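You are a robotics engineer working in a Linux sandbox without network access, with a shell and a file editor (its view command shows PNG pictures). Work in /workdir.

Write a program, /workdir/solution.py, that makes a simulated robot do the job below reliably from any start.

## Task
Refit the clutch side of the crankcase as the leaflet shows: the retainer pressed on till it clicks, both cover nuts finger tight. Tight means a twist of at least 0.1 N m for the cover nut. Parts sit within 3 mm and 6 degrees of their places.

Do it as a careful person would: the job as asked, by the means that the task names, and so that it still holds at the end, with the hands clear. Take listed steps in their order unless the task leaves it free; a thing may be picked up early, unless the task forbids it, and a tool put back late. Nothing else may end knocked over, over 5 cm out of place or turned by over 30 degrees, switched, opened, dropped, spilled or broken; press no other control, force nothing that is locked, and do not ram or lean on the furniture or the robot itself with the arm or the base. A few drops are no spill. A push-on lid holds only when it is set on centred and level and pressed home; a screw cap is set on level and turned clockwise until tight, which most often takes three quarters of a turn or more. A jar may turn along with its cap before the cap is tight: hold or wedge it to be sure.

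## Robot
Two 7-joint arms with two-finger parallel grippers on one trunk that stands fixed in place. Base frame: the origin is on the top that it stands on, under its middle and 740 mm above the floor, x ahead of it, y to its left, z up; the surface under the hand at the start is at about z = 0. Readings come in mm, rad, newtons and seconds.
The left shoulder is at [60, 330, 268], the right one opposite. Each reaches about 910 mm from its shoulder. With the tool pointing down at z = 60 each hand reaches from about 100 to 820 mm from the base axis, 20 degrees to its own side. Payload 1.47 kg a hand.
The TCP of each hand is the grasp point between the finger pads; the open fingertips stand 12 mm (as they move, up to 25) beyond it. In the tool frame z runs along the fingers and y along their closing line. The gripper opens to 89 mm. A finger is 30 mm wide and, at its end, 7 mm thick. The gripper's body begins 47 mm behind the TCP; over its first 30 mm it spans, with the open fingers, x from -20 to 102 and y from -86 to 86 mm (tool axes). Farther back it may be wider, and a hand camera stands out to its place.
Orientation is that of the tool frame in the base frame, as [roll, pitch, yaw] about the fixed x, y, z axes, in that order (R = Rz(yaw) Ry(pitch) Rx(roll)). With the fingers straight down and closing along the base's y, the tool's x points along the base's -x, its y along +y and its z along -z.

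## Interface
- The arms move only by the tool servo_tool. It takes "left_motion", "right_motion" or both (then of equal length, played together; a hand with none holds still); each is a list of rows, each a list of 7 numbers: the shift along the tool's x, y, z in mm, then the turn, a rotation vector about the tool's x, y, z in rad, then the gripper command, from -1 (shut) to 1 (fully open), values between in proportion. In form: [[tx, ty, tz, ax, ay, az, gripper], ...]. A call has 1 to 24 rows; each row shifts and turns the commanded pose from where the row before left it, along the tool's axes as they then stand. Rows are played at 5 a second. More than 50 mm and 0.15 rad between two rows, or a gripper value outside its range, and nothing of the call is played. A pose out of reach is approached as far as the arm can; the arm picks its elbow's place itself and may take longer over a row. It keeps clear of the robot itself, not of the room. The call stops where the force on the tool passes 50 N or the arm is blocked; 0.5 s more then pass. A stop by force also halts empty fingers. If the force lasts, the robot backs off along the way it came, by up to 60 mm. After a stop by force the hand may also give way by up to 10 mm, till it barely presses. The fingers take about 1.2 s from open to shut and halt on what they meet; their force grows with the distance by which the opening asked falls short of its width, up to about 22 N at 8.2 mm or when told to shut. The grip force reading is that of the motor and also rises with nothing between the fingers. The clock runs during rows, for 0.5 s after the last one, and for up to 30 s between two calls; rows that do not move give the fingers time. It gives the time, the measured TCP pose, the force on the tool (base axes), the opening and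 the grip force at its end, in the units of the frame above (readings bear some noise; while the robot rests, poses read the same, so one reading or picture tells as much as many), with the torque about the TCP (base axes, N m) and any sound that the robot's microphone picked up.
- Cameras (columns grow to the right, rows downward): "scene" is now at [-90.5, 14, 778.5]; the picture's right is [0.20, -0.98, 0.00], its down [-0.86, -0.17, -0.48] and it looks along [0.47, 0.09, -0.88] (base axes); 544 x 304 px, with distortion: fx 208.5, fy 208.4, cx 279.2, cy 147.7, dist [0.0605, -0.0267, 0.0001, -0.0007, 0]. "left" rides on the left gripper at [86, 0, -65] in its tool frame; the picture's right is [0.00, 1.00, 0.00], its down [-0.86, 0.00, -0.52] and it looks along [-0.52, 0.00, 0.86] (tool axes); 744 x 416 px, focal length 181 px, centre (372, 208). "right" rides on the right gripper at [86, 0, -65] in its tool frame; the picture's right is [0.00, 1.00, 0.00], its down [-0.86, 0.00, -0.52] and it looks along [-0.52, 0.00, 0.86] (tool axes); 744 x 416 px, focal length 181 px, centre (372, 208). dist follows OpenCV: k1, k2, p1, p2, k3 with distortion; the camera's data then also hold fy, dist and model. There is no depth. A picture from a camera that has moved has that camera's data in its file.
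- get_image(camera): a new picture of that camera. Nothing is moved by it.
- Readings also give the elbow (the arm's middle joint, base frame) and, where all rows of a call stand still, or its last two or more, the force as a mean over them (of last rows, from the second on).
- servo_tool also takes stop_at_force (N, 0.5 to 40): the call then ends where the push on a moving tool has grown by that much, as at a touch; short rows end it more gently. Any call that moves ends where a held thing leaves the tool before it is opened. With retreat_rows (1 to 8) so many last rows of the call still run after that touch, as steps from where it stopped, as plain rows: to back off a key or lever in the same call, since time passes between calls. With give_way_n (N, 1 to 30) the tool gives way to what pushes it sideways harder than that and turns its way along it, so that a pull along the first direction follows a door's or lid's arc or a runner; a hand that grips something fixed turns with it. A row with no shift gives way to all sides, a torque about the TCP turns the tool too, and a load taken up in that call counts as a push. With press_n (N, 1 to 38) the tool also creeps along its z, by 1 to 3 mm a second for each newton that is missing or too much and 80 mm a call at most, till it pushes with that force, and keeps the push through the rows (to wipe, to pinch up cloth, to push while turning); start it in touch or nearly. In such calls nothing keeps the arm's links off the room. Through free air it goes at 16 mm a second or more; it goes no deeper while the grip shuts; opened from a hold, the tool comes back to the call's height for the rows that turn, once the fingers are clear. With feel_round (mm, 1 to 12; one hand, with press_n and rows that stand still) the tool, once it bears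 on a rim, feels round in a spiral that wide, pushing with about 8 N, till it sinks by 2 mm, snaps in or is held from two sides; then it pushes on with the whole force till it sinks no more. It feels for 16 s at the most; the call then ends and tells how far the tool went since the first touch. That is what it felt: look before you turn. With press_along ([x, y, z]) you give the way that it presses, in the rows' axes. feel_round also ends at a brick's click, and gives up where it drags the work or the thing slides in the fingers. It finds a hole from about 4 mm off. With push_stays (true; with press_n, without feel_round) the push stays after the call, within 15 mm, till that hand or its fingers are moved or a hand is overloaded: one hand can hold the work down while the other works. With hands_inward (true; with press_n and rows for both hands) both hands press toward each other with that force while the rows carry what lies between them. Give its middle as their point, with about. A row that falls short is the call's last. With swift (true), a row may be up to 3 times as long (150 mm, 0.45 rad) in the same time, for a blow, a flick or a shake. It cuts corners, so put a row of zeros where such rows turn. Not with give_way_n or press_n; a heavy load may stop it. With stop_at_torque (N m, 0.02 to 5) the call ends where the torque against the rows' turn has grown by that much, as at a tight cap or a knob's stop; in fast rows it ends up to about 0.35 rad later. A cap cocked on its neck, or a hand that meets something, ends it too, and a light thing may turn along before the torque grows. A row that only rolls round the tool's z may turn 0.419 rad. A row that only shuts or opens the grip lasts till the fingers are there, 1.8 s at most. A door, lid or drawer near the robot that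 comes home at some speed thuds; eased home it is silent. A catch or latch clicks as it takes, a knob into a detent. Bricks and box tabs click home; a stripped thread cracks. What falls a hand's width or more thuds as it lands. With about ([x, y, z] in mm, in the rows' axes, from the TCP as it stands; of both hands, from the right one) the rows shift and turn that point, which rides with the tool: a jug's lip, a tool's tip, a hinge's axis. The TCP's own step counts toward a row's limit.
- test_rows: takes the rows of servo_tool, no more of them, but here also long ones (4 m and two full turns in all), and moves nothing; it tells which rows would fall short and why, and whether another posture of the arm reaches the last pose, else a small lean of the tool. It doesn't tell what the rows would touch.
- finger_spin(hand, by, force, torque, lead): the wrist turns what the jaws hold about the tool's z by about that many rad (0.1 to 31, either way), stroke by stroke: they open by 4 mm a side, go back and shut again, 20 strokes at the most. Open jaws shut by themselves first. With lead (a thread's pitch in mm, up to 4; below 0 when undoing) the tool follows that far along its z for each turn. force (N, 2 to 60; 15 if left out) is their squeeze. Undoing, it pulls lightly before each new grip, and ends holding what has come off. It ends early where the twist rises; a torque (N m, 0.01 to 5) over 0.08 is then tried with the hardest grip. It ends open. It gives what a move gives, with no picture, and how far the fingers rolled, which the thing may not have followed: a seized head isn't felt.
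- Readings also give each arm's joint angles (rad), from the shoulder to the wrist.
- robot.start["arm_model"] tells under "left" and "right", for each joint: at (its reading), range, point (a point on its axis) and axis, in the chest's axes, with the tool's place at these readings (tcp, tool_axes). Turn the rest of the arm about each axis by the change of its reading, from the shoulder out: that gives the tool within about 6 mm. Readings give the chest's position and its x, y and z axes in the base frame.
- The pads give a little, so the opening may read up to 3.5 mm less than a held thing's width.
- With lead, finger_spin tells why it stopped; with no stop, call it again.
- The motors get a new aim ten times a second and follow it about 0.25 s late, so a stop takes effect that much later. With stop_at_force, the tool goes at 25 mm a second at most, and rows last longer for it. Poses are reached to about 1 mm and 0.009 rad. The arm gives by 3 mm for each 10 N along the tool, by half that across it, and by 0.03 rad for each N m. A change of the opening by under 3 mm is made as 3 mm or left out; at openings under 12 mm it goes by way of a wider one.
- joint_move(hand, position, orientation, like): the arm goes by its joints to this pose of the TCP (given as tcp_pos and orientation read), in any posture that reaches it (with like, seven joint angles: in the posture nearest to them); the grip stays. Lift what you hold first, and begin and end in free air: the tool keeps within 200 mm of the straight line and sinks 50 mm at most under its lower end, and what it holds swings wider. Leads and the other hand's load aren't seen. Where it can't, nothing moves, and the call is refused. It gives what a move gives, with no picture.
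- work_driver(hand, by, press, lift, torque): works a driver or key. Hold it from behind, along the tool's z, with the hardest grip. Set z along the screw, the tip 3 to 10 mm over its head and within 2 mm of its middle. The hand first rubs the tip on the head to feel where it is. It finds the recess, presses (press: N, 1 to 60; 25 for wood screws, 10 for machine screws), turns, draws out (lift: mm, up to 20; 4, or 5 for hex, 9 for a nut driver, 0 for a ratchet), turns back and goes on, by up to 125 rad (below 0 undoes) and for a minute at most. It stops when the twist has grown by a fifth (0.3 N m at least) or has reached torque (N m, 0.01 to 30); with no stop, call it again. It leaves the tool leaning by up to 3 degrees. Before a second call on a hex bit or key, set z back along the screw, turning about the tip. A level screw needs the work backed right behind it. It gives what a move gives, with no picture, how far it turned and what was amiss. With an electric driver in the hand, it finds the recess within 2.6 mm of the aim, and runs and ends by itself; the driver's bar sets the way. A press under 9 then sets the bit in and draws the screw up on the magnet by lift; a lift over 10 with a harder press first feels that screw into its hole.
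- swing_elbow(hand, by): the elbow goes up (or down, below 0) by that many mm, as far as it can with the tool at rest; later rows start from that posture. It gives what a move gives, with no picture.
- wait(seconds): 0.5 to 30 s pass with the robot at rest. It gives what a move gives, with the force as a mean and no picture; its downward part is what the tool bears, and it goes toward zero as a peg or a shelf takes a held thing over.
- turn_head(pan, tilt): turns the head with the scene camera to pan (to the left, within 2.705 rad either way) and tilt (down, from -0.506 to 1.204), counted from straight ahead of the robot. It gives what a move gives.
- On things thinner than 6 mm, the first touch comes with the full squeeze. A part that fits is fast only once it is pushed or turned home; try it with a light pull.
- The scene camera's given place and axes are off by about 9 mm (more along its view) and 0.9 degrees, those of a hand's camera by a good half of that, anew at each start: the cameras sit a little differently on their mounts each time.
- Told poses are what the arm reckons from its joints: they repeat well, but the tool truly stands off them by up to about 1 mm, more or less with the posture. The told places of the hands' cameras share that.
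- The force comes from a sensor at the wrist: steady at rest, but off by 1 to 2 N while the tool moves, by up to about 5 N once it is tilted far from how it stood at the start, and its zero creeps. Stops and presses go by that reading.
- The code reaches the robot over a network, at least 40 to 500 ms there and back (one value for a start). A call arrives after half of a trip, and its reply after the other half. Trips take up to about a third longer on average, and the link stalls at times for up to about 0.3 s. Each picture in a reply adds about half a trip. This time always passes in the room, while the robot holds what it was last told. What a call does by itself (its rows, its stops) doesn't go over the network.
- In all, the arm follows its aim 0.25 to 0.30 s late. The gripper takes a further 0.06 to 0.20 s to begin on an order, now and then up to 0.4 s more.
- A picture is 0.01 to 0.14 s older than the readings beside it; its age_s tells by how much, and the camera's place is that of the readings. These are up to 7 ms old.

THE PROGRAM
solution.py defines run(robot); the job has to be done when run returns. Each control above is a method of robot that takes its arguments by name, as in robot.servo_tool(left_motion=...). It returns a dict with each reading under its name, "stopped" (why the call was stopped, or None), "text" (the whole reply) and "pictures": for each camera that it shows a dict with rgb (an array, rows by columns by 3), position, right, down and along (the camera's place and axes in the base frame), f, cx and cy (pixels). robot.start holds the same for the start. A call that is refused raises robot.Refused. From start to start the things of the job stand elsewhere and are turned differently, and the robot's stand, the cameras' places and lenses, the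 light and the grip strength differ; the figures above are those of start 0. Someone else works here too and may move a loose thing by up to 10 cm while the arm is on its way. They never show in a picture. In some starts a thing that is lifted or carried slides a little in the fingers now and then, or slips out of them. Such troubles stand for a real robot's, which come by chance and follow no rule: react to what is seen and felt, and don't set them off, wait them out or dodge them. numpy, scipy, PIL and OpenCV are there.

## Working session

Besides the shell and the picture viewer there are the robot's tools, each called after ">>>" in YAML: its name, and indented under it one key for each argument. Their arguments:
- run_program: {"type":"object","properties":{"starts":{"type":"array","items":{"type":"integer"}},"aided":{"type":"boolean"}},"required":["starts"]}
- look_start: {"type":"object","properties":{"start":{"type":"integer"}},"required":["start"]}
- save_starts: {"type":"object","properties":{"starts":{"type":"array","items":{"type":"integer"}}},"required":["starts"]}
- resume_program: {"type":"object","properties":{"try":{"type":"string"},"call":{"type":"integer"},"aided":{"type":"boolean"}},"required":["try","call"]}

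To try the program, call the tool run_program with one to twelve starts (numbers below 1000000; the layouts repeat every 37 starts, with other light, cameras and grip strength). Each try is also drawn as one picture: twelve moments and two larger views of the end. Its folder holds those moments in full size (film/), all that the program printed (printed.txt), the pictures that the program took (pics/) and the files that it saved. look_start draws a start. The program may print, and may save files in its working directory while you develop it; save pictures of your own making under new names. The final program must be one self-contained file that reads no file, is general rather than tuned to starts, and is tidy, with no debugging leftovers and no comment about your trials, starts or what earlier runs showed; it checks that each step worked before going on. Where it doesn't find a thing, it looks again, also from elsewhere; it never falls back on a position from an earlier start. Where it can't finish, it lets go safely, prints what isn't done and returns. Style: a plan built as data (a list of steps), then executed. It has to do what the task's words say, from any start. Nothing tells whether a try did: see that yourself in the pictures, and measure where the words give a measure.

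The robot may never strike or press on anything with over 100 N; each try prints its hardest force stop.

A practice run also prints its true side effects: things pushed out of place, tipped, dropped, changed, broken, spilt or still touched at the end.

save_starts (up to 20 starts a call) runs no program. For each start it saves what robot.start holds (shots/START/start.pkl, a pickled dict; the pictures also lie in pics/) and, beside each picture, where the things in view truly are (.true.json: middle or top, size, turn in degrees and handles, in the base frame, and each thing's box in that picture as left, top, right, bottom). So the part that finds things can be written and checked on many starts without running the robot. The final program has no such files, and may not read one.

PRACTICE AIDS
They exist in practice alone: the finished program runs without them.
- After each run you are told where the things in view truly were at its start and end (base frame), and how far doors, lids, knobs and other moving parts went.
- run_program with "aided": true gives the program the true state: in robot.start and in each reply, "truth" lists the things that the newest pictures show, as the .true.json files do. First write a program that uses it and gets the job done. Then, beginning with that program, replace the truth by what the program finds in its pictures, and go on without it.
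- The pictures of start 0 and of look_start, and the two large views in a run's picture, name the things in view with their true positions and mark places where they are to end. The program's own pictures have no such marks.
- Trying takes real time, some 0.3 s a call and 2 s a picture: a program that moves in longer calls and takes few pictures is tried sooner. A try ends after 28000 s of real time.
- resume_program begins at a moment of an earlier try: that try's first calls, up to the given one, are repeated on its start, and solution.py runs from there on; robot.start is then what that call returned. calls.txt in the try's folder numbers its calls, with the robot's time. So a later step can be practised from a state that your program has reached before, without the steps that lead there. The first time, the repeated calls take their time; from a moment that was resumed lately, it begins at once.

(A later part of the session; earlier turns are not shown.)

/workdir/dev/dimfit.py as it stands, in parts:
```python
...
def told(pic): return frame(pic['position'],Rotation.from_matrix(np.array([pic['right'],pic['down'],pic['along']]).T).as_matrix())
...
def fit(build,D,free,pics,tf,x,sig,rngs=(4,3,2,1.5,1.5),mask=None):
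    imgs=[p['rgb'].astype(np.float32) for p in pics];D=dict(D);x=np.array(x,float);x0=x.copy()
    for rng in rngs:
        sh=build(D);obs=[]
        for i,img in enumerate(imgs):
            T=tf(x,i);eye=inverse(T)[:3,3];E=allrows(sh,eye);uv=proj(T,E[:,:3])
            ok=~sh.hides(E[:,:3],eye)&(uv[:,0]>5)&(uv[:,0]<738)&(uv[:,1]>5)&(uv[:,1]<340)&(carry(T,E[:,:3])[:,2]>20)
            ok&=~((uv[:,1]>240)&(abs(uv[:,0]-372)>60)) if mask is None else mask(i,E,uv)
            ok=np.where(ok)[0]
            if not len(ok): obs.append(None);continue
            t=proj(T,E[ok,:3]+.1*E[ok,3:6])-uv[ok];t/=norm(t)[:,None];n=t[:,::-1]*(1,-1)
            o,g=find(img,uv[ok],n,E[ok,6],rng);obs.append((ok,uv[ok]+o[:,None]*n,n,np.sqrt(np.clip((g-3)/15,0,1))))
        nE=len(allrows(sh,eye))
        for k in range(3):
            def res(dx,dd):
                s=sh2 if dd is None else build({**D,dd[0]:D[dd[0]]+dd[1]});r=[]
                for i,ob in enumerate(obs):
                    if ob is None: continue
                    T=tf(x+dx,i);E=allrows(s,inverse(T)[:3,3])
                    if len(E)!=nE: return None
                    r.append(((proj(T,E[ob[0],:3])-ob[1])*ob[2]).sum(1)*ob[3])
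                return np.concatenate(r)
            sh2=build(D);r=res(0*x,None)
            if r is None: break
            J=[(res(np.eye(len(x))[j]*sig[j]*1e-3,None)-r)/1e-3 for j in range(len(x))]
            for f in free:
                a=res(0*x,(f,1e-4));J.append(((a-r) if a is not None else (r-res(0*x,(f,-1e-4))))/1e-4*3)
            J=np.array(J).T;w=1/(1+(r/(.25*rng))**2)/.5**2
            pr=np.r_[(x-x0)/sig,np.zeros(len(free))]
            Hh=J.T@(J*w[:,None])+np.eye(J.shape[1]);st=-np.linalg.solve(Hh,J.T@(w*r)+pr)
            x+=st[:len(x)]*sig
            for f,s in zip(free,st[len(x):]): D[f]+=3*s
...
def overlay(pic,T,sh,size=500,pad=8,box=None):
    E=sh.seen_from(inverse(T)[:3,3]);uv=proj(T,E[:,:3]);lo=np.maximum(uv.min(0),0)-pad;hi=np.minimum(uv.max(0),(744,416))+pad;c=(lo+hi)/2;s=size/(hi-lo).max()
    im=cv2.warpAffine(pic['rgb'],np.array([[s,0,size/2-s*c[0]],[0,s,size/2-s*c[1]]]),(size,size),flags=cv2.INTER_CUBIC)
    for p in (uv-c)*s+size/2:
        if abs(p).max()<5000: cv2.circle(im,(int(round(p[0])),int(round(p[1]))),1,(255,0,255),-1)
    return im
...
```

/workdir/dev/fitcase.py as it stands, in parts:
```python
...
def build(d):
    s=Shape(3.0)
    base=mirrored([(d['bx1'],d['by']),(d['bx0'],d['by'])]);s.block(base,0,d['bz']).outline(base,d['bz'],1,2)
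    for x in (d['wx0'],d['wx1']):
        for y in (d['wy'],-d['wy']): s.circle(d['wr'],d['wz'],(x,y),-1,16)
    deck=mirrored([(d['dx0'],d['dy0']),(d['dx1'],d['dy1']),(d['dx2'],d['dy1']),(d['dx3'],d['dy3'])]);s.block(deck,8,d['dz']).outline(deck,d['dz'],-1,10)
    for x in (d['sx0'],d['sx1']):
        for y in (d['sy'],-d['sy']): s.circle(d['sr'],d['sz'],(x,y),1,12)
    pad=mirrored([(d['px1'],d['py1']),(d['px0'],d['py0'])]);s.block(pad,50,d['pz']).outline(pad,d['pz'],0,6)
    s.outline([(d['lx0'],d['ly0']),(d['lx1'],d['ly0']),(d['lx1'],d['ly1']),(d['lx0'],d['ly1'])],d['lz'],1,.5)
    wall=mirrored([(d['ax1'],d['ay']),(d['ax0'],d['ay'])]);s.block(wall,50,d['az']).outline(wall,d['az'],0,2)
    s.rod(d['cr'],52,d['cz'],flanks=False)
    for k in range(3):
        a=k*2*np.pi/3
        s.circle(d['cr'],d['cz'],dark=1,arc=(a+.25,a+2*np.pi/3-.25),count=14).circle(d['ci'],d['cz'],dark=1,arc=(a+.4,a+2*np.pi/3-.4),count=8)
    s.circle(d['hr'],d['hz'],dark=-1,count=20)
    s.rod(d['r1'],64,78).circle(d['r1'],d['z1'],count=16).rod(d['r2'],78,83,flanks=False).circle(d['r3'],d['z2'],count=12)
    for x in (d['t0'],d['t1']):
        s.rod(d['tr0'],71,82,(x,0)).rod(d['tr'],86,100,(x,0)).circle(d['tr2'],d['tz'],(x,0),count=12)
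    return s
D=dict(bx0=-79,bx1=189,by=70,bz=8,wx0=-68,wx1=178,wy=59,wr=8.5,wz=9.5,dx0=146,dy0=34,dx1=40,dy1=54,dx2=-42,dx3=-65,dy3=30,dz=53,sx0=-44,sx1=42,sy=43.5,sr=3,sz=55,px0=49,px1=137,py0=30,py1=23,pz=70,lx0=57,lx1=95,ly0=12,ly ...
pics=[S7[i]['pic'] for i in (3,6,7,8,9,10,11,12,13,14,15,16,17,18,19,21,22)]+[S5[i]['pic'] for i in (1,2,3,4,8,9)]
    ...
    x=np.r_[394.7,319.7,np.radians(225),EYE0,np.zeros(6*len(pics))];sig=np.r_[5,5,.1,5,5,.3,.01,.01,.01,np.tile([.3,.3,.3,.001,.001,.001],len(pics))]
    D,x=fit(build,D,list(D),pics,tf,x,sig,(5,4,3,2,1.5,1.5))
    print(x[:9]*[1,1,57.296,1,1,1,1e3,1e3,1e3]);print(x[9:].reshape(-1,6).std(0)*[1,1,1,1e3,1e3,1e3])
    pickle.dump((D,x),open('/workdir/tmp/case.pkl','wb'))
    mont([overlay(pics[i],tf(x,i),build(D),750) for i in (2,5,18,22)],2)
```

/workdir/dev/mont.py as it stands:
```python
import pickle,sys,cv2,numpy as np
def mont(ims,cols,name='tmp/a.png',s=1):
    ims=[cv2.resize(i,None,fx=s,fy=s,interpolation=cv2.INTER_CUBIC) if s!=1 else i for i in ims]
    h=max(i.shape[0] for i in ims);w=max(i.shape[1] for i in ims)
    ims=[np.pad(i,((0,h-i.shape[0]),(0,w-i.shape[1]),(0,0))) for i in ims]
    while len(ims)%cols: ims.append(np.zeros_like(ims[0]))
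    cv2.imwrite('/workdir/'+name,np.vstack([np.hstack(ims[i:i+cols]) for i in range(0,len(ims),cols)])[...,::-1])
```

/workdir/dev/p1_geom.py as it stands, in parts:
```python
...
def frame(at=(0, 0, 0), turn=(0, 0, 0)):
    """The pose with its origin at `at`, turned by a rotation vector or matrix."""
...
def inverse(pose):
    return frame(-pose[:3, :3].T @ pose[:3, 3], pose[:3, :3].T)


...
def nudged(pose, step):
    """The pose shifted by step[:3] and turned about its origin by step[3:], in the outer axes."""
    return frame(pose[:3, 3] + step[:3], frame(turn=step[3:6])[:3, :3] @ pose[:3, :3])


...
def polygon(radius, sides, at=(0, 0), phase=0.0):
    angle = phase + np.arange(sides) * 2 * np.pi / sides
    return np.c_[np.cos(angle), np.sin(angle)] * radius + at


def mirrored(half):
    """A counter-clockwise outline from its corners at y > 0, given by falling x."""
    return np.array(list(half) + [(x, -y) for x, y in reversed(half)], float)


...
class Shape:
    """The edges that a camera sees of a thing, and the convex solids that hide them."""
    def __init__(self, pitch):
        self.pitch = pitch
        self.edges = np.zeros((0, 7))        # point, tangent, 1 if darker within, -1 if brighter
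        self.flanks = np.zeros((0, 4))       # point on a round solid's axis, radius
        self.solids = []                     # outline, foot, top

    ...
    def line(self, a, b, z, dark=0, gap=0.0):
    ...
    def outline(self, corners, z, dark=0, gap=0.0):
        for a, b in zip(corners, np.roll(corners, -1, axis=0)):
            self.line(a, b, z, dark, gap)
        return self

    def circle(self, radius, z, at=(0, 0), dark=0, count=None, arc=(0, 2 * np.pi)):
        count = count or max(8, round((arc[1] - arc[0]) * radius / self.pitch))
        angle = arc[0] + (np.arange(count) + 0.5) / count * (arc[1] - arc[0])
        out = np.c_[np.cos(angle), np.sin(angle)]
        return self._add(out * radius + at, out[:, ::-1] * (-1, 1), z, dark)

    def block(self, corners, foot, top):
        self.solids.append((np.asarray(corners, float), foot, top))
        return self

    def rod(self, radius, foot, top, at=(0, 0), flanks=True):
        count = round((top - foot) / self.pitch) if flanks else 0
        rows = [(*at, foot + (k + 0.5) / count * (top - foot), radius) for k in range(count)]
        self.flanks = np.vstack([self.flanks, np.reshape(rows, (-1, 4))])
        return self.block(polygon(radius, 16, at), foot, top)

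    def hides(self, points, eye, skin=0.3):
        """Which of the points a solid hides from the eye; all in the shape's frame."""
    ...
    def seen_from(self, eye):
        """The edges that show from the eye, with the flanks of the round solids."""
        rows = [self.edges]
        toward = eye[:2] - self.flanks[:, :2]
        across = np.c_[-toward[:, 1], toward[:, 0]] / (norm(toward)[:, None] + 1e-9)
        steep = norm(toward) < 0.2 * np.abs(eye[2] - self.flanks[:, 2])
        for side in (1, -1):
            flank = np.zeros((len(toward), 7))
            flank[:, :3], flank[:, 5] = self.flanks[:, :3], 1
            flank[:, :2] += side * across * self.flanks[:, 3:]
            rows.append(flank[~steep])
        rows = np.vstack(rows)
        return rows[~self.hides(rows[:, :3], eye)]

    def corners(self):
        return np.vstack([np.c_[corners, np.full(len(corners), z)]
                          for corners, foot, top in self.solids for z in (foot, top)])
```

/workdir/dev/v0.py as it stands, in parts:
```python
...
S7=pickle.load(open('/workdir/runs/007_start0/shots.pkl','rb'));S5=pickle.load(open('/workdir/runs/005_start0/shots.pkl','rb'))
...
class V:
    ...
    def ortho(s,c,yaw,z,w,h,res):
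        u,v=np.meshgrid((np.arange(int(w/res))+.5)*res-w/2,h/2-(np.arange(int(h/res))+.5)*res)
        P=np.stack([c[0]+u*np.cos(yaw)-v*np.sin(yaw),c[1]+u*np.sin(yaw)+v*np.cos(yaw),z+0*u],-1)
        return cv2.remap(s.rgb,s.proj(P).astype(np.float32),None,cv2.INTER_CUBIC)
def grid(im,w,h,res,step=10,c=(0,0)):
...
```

View /workdir/tmp/a.png

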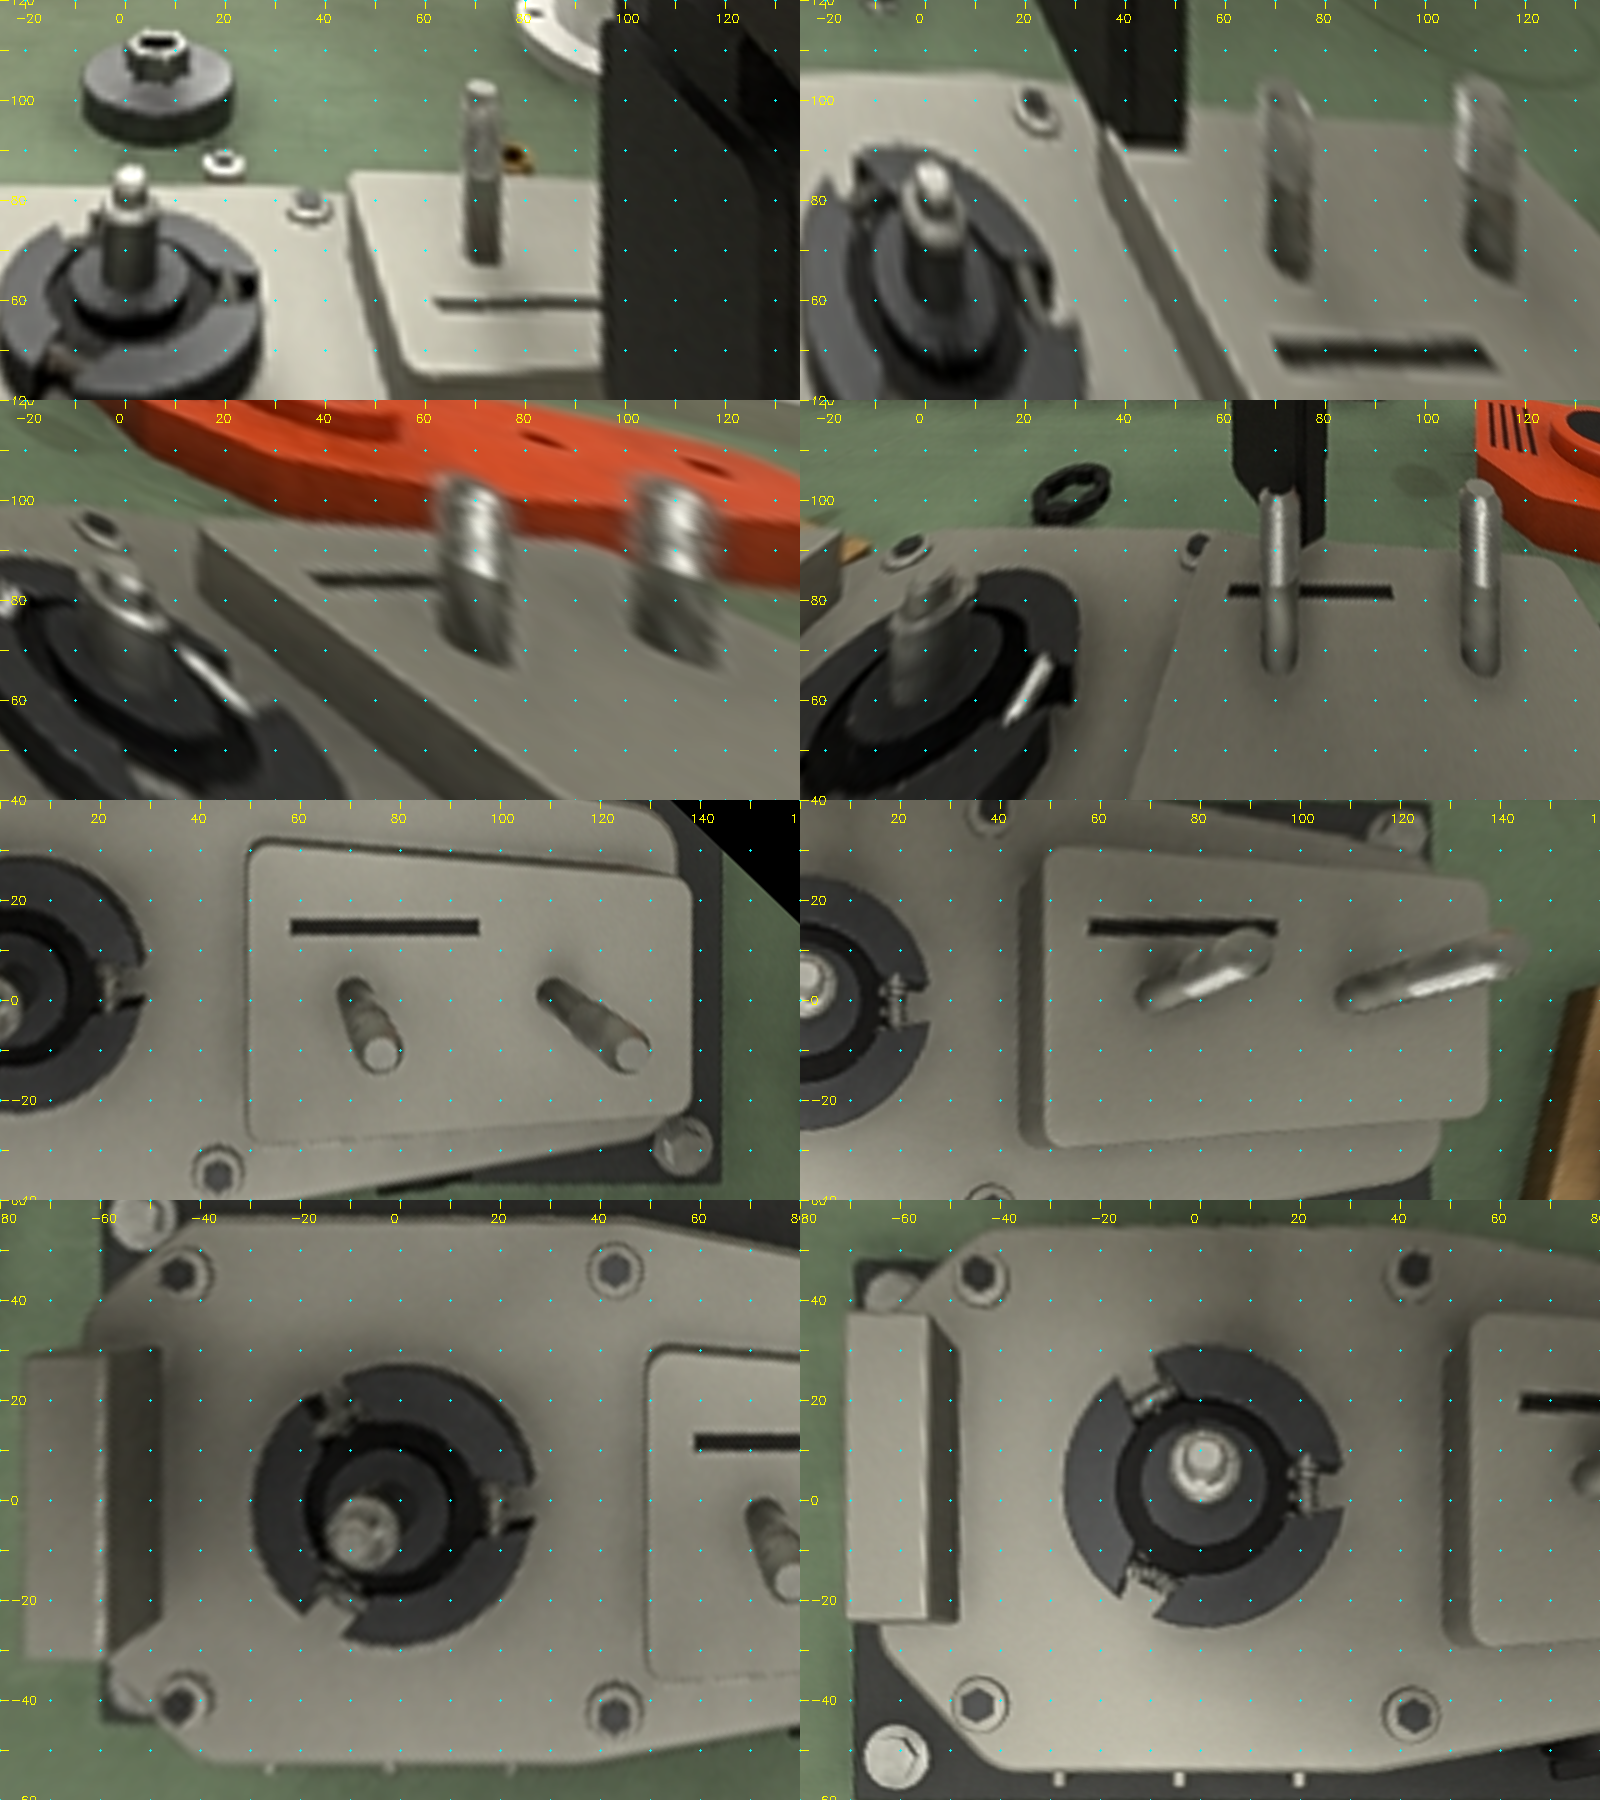

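```bash
cd /workdir/dev; python3 - <<'EOF'
s=open('dimfit.py').read()
s=s.replace("""sh2=build(D);r=res(0*x,None)
            if r is None: break""","""sh2=build(D);r_=res(0*x,None)
            if r_ is None: break
            r=r_""")
open('dimfit.py','w').write(s)
EOF
sed -i 's/750) for i in (2,5,18,22)/600) for i in (2,5,18,22)/; s/(5,4,3,2,1.5,1.5)/(5,4,4,3,3,2,2,1.5,1.5)/' fitcase.py; time python3 fitcase.py
```

```text
median res 0.181 bx0=-76.61(0.11) bx1=181.54(0.19) by=70.73(0.07) bz=3.95(0.41) wx0=-68.14(0.15) wx1=173.14(0.24) wy=60.03(0.10) wr=6.15(0.06) wz=5.93(0.44) dx0=145.55(0.16) dy0=35.98(0.06) dx1=37.63(0.29) dy1=55.72(0.06) dx2=-43.42(0.34) dx3=-66.07(0.11) dy3=30.57(0.39) dz=49.98(0.38) sx0=-45.13(0.06) sx1=42.06(0.06) sy=44.21(0.05) sr=3.30(0.02) sz=53.79(0.38) px0=48.49(0.06) px1=138.23(0.14) py0=30.54(0.05) py1=23.65(0.05) pz=68.47(0.37) lx0=57.29(0.13) lx1=95.10(0.14) ly0=12.11(0.03) ly1=15.28(0.04) lz=69.17(0.38) ax0=-64.35(0.07) ax1=-49.94(0.06) ay=28.98(0.07) az=70.01(0.37) cr=26.75(0.03) cz=62.59(0.38) ci=16.70(0.03) hr=11.60(0.03) hz=65.62(0.38) r1=5.87(0.03) z1=79.08(0.37) r2=3.50(3.00) r3=3.66(0.04) z2=84.30(0.37) t0=70.09(0.08) t1=110.26(0.12) tr0=3.58(0.03) tr=3.87(0.03) tr2=2.61(0.03) tz=102.81(0.36)
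[394.84 319.79 224.89   5.19  -0.39  -3.73   8.78 -10.18   1.11]
[0.23 0.22 0.24 0.72 0.79 0.88]
real	0m13.959s
user	0m15.192s
sys	0m0.316s
```

```bash
cd /workdir/dev; python3 - <<'EOF'
s=open('p1_geom.py').read()
s=s.replace("""        self.edges = np.zeros((0, 7))        # point, tangent, 1 if darker within, -1 if brighter
""","""        self.edges = np.zeros((0, 7))        # point, tangent, shade
""")
s=s.replace("""        rows = np.vstack(rows)
        return rows[~self.hides(rows[:, :3], eye)]""","""        rows = np.vstack(rows)
        return rows[self.shows(rows, eye)]

    def shows(self, rows, eye):
        side_in_view = np.cross(eye - rows[:, :3], rows[:, 3:6])[:, 2] > 0
        return ~self.hides(rows[:, :3], eye) & ~(side_in_view & (np.abs(rows[:, 6]) == 2))""")
open('p1_geom.py','w').write(s)
s=open('dimfit.py').read()
s=s.replace("ok=~sh.hides(E[:,:3],eye)&","ok=sh.shows(E,eye)&")
open('dimfit.py','w').write(s)
s=open('fitcase.py').read()
s=s.replace(".outline(base,d['bz'],1,2)",".outline(base,d['bz'],2,2).outline(base,0,1,2)").replace("bx0=-79,bx1=189","bx0=-76,bx1=181").replace("wx1=178,wy=59,wr=8.5","wx1=172.5,wy=60,wr=8.5").replace(".outline(deck,d['dz'],-1,10)",".outline(deck,d['dz'],-2,10)").replace("ax0=-60,ax1=-48,ay=27","ax0=-64,ax1=-50,ay=29")
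open('fitcase.py','w').write(s)
EOF
python3 fitcase.py
```

```text
median res 0.139 bx0=-74.54(0.11) bx1=180.42(0.17) by=70.16(0.07) bz=5.37(0.19) wx0=-65.04(0.11) wx1=168.46(0.16) wy=58.21(0.07) wr=8.13(0.03) wz=7.55(0.17) dx0=145.32(0.14) dy0=36.14(0.06) dx1=36.59(0.30) dy1=55.83(0.06) dx2=-43.00(0.33) dx3=-65.93(0.21) dy3=30.92(0.45) dz=49.33(0.16) sx0=-45.11(0.06) sx1=42.08(0.06) sy=44.20(0.05) sr=3.30(0.02) sz=53.32(0.15) px0=48.48(0.05) px1=138.19(0.13) py0=30.55(0.05) py1=23.64(0.05) pz=68.03(0.14) lx0=57.30(0.12) lx1=95.13(0.13) ly0=12.12(0.03) ly1=15.30(0.03) lz=68.67(0.15) ax0=-64.39(0.06) ax1=-49.97(0.05) ay=28.97(0.07) az=69.33(0.15) cr=26.74(0.03) cz=62.16(0.15) ci=16.69(0.03) hr=11.60(0.03) hz=65.10(0.16) r1=5.88(0.03) z1=78.54(0.16) r2=3.50(3.00) r3=3.73(0.04) z2=83.80(0.16) t0=70.13(0.07) t1=110.27(0.11) tr0=3.58(0.03) tr=3.88(0.03) tr2=2.61(0.03) tz=102.34(0.15)
[394.68 319.76 224.89   5.23  -1.05  -3.42   6.76 -10.45   0.72]
[0.17 0.15 0.17 0.64 0.72 0.88]
```

```bash
cd /workdir/dev; python3 -c "
from v0 import *
X=np.array([5.23,-1.05,-3.42,.00676,-.01045,.00072])
ims=[]
def o(s,c,yaw,z,w,h,res,step=10): return grid(V(s['pic'],X).ortho(c,np.radians(yaw),z,w,h,res),w,h,res,step)
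a=o(S5[18],(302,41),-155,27,220,120,.275);b=o(S5[20],(302,41),-155,27,220,120,.275)
c=o(S5[23],(180,151),-148,24,110,70,.1375*2);d=o(S5[15],(525,255),107,9,40,25.45,.1,5);e=o(S7[26],(252,455),-125,25,40,25.45,.1,5);f=o(S7[30],(279,397),-136,12,40,25.45,.1,5)
cv2.imwrite('../tmp/a.png',np.vstack([np.hstack([a[:,:800],b[:,:800]]),np.hstack([i[:254,:400] for i in (c,d,e,f)])])[...,::-1])
"
```

```text
Traceback (most recent call last):
  File "<string>", line 8, in <module>
    cv2.imwrite('../tmp/a.png',np.vstack([np.hstack([a[:,:800],b[:,:800]]),np.hstack([i[:254,:400] for i in (c,d,e,f)])])[...,::-1])
                               ~~~~~~~~~^^^^^^^^^^^^^^^^^^^^^^^^^^^^^^^^^^^^^^^^^^^^^^^^^^^^^^^^^^^^^^^^^^^^^^^^^^^^^^^^^
ValueError: all the input array dimensions except for the concatenation axis must match exactly, but along dimension 1, the array at index 0 has size 1598 and the array at index 1 has size 1599
```

```bash
cd /workdir/dev; sed -i 's/int(w\/res)/round(w\/res)/g; s/int(h\/res)/round(h\/res)/g' v0.py; python3 -c "
from v0 import *
X=np.array([5.23,-1.05,-3.42,.00676,-.01045,.00072])
ims=[]
def o(s,c,yaw,z,w,h,res,step=10): return grid(V(s['pic'],X).ortho(c,np.radians(yaw),z,w,h,res),w,h,res,step)
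a=o(S5[18],(302,41),-155,27,220,120,.275);b=o(S5[20],(302,41),-155,27,220,120,.275)
c=o(S5[23],(180,151),-148,24,110,88,.1375*2);d=o(S5[15],(525,255),107,9,50,40,.125,5);e=o(S7[26],(252,455),-125,25,40,32,.1,5);f=o(S7[30],(279,397),-136,12,30,24,.075,5)
cv2.imwrite('../tmp/a.png',np.vstack([np.hstack([a[:,:800],b[:,:800]]),np.hstack([i for i in (c,d,e,f)])])[...,::-1])
"
```

```text
(no output)
```

View /workdir/tmp/a.png

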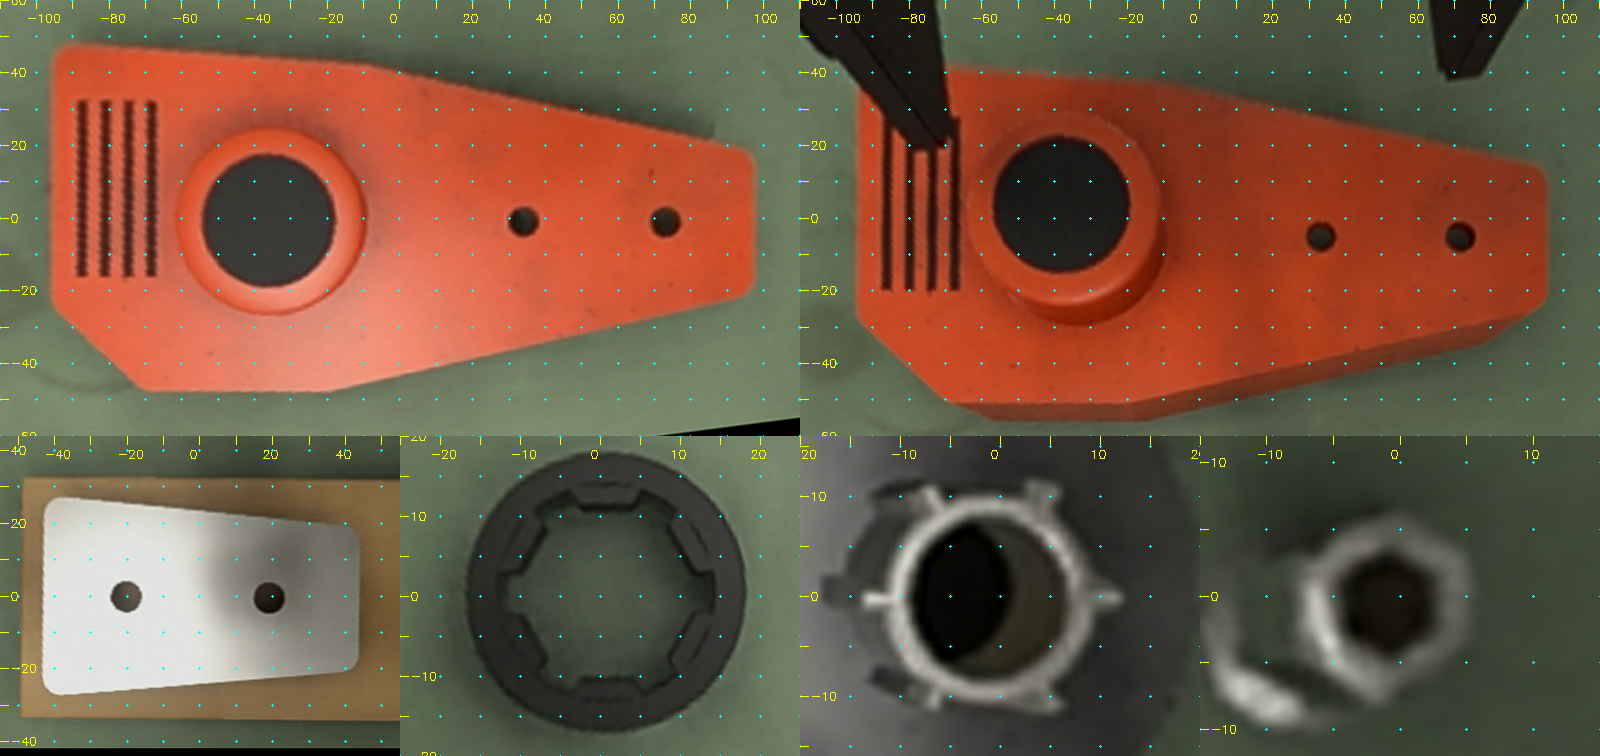

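```bash
cd /workdir/dev; cat > fitparts.py <<'EOF'
from dimfit import *
EYE=np.array([5.23,-1.05,-3.42,.00676,-.01045,.00072])
def cover(d):
    s=Shape(3.0)
    o=np.array([(d['x1'],-d['y1']),(d['x1'],d['y1b']),(d['x2'],d['y2']),(d['x0'],d['y0']),(d['x0'],d['y3']),(d['x4'],d['y4']),(d['x5'],d['y5'])])
    s.block(o,0,d['h']).outline(o,d['h'],0,5).outline(o,d['f'],0,5)
    s.rod(d['br'],22,33,flanks=False).circle(d['br'],d['bh'],count=40).circle(d['dr'],d['dh'],dark=1,count=36)
    for x in (d['h0'],d['h1']): s.circle(d['hr'],d['hz'],(x,0),1,14)
    for k in range(4):
        x=d['g0']+k*d['gp'];s.line((x,d['ga']),(x,d['gb']),d['h'],1,1).line((x+d['gw'],d['gb']),(x+d['gw'],d['ga']),d['h'],1,1)
    return s
def plate(d):
    s=Shape(2.5);o=mirrored([(d['x1'],d['y1']),(d['x0'],d['y0'])]);s.block(o,0,2).outline(o,2,0,5)
    for x in (-d['h'],d['h']): s.circle(d['hr'],2,(x,0),0,14)
    return s
def sprocket(d):
    s=Shape(1.5);s.rod(d['r'],0,8.7).circle(d['r'],d['h'],dark=2,count=60).circle(d['r'],0,dark=1,count=60)
    for k in range(6):
        R=frame(turn=(0,0,k*np.pi/3))[:2,:2]
        s.circle(d['gr'],d['h'],dark=-2*0,arc=(k*np.pi/3-.13,k*np.pi/3+.13),count=2)
        R=frame(turn=(0,0,(k+.5)*np.pi/3))[:2,:2];s.line(R@(d['tr'],-3.5),R@(d['tr'],3.5),d['th'])
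    return s
def drum(d):
    s=Shape(1.5);s.rod(d['r'],0,13).circle(d['r'],d['h'],count=90).circle(d['r'],0,dark=1,count=90)
    s.rod(d['hr'],13,24.7,flanks=False).circle(d['ir'],d['H'],dark=1,count=30)
    for k in range(6):
        a=k*np.pi/3;s.circle(d['hr'],d['H'],dark=-1,arc=(a+.25,a+np.pi/3-.25),count=4);R=frame(turn=(0,0,a))[:2,:2]
        s.line(R@(10.8,-d['sw']),R@(12.4,-d['sw']),d['H'],-1).line(R@(12.4,d['sw']),R@(10.8,d['sw']),d['H'],-1).line(R@(d['sr'],-.5),R@(d['sr'],.5),d['H'],-1)
    return s
def bearing(d):
    s=Shape(1.5);return s.rod(d['r'],0,13.6).circle(d['rt'],d['h'],dark=-1,count=30).circle(d['i'],d['h'],dark=1,count=24).circle(d['rb'],0,count=30)
def retainer(d):
    s=Shape(1.5);return s.rod(d['r'],0,1,flanks=False).circle(d['r'],d['fh'],count=40).rod(d['c'],1,9).circle(d['ct'],d['h'],count=30).circle(d['c'],d['fh'],count=30)
def nut(d):
    s=Shape(1.5);hx=polygon(d['a']/np.cos(np.pi/6),6,phase=d['ph'])
    return s.rod(d['r'],0,1.5,flanks=False).circle(d['r'],d['fh'],count=30).block(hx,1,11.5).outline(hx,d['h'],-1,.8).circle(d['i'],d['h'],dark=1,count=18)
J=[('cover',cover,dict(x1=135,y1=20,y1b=20,x2=28,y2=44,x0=-62,y0=50,y3=-25,x4=-36,y4=-48,x5=17,y5=-48,h=22,f=0,br=24,bh=34,dr=18,dh=35,h0=70,h1=110,hr=4.4,hz=22,g0=-54,gp=6.5,gw=3,ga=33,gb=-15),[S5[i] for i in (18,19,20,21,17,14)],(335,55.5,0),-155),
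('plate',plate,dict(x1=44,x0=-44,y0=28,y1=19.5,h=20,hr=4.4),[S5[i] for i in (22,23,24,25)],(180,151,22),-148),
('sprocket',sprocket,dict(r=17.6,h=9,gr=13.5,tr=10.6,th=8),[S5[i] for i in (14,15,16,17)],(525,255,0),107),
('drum',drum,dict(r=30,h=14,hr=10.3,ir=8.3,H=25,sw=1,sr=13),[S7[i] for i in (25,26,27,28,29,30,31)],(252,455,0),-125),
('bearing',bearing,dict(r=8,rt=8,rb=8,h=14,i=6.3),[S7[i] for i in (33,34,35,36,30)]+[S5[8]],(210,331,0),-91),
('retainer',retainer,dict(r=11.5,fh=1.5,c=7.5,ct=7,h=10),[S5[i] for i in (10,11,12,13)],(610,531,10),158),
('nut',nut,dict(a=6.5,ph=np.pi/6,r=8.2,fh=1.5,h=12,i=4),[S7[i] for i in (29,30,31,32,26)]+[S5[9]],(279,397,0),-136)]
ims=[]
for name,b,D,SS,c,yaw in J:
    pics=[s['pic'] for s in SS];TT=[told(p) for p in pics]
    def tf(x,i): return inverse(nudged(TT[i],x[4+6*i:10+6*i])@frame(EYE[:3],EYE[3:]))@frame(x[:3],(0,0,x[3]))
    x=np.r_[c,np.radians(yaw),np.zeros(6*len(pics))];sig=np.r_[2,2,.2,.02,np.tile([.25,.25,.25,.001,.001,.001],len(pics))]
    print(name);D,x=fit(b,D,[k for k in D if k not in('ph','ga','gb','f')],pics,tf,x,sig,(4,3,3,2,2,1.5,1.5) if name=='cover' else (2.5,2,1.5,1.5,1.5));print('   ',x[:4]*[1,1,1,57.296])
    ims+=[overlay(pics[i],tf(x,i),b(D),300) for i in (1,2)]
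mont(ims,5)
EOF
python3 fitparts.py
```

```text
cover
median res 0.07 x1=135.26(0.14) y1=20.20(0.09) y1b=20.19(0.12) x2=25.18(0.96) y2=44.25(0.18) x0=-63.25(0.08) y0=50.35(0.15) y3=-23.95(0.20) x4=-37.17(0.21) y4=-48.05(0.10) x5=15.05(0.49) y5=-48.05(0.11) h=22.54(0.11) br=25.13(0.05) bh=33.38(0.14) dr=17.80(0.04) dh=34.66(0.13) h0=70.11(0.11) h1=110.12(0.15) hr=4.26(0.04) hz=22.48(0.16) g0=-55.88(0.07) gp=6.50(0.02) gw=2.81(0.04)
    [ 333.64   57.39   -0.53 -155.11]
plate
median res 0.125 x1=44.75(0.11) x0=-42.84(0.10) y0=28.01(0.07) y1=19.99(0.07) h=19.83(0.06) hr=4.20(0.04)
    [ 179.93  151.81   21.71 -148.56]
sprocket
median res 0.094 r=18.02(0.08) h=6.25(0.62) gr=13.85(3.00) tr=10.60(3.00) th=8.00(3.00)
    [524.09 255.75  -0.09 107.  ]
drum
median res 0.226 r=28.59(0.05) h=15.35(0.16) hr=10.28(0.05) ir=8.11(0.04) H=26.44(0.15) sw=0.71(0.06) sr=12.78(0.09)
    [ 253.05  456.24   -0.48 -124.8 ]
bearing
median res 0.185 r=7.23(0.08) rt=7.97(0.06) rb=7.74(0.09) h=13.21(0.17) i=5.93(3.00)
    [210.05 332.01  -0.18 -91.  ]
retainer
median res 0.129 r=12.59(0.06) fh=-0.31(0.60) c=7.41(0.12) ct=6.99(0.07) h=7.22(0.63)
    [609.41 530.2   10.   158.  ]
nut
median res 0.239 a=5.89(0.08) r=6.62(0.12) fh=1.93(0.48) h=9.92(0.43) i=3.73(3.00)
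    [ 278.77  397.78   -0.   -135.82]
```

View /workdir/tmp/a.png

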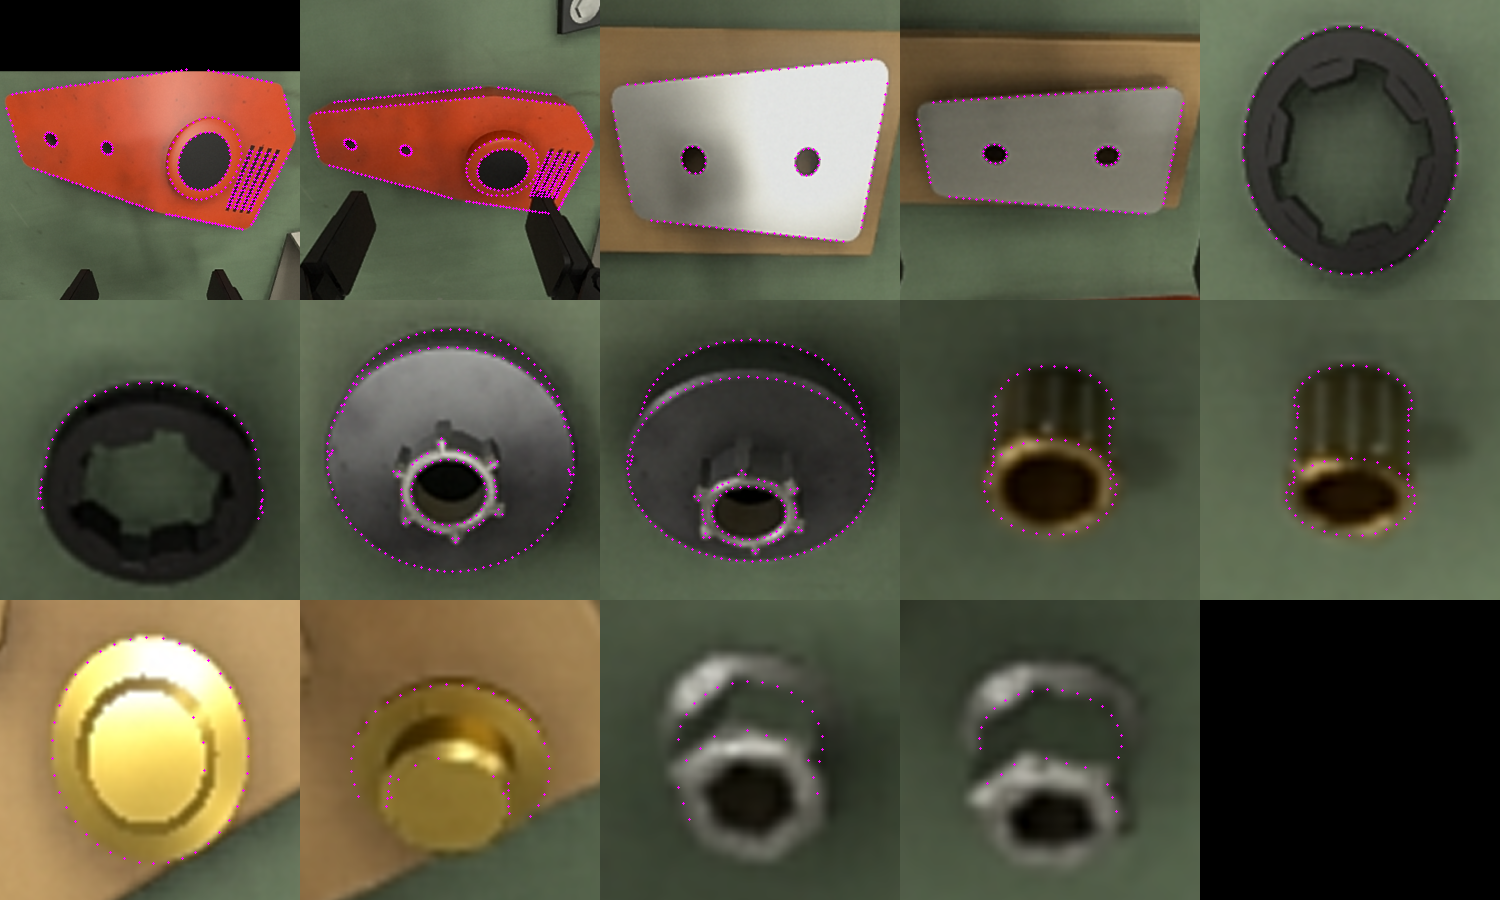

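```bash
cd /workdir/dev; python3 - <<'EOF'
s=open('fitparts.py').read()
s=s.replace("s.rod(d['r'],0,8.7).circle","s.rod(d['r'],0,6.).circle").replace("count=60).circle(d['r'],0,dark=1,count=60)","count=60).circle(d['r'],0,dark=1,count=60)")
s=s.replace("s.rod(d['r'],0,13.6)","s.rod(d['r'],0,11)").replace(".rod(d['c'],1,9)",".rod(d['c'],1,6.5)").replace("block(hx,1,11.5)","block(hx,1,9)").replace("s.rod(d['r'],0,1,flanks=False).circle(d['r'],d['fh'],count=40)","s.circle(d['r'],d['fh'],count=40)")
s=s.replace("return s.rod(d['r'],0,1.5,flanks=False).circle(d['r'],d['fh'],count=30)","return s.circle(d['r'],d['fh'],dark=-1,count=30)").replace("s.rod(d['r'],0,13).circle(d['r'],d['h'],count=90).circle(d['r'],0,dark=1,count=90)","s.rod(d['r'],0,13).circle(d['rt'],d['h'],count=90).circle(d['r'],0,dark=1,count=90)").replace("dict(r=30,h=14,","dict(r=29,rt=28.5,h=15,").replace("H=25,","H=26,")
s=s.replace("for name,b,D,SS,c,yaw in J:","for name,b,D,SS,c,yaw in J[2:]:").replace("sig=np.r_[2,2,.2,.02","sig=np.r_[2,2,.05,.02").replace("(2.5,2,1.5,1.5,1.5)","(2,1.5,1.5,1.5)")
open('fitparts.py','w').write(s)
EOF
python3 fitparts.py
```

```text
sprocket
median res 0.121 r=18.07(0.05) h=6.02(0.29) gr=13.38(0.10) tr=10.63(3.00) th=5.63(3.00)
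    [524.1  255.73  -0.   107.  ]
drum
median res 0.143 r=29.92(0.08) rt=28.78(0.05) h=13.20(0.18) hr=10.40(0.05) ir=8.19(0.04) H=24.43(0.17) sw=0.74(0.06) sr=12.92(0.08)
    [ 252.38  455.76   -0.01 -124.83]
bearing
median res 0.167 r=7.39(0.09) rt=7.97(0.06) rb=7.79(0.09) h=13.11(0.15) i=5.93(0.06)
    [210.05 332.07  -0.01 -91.  ]
retainer
median res 0.166 r=12.58(0.06) fh=-0.23(0.56) c=7.19(0.06) ct=7.04(0.05) h=7.42(0.54)
    [609.41 530.2   10.   158.  ]
nut
median res 0.18 a=6.06(0.05) r=8.23(0.11) fh=0.03(0.41) h=10.92(0.32) i=3.81(0.05)
    [ 278.88  397.82    0.   -136.03]
```

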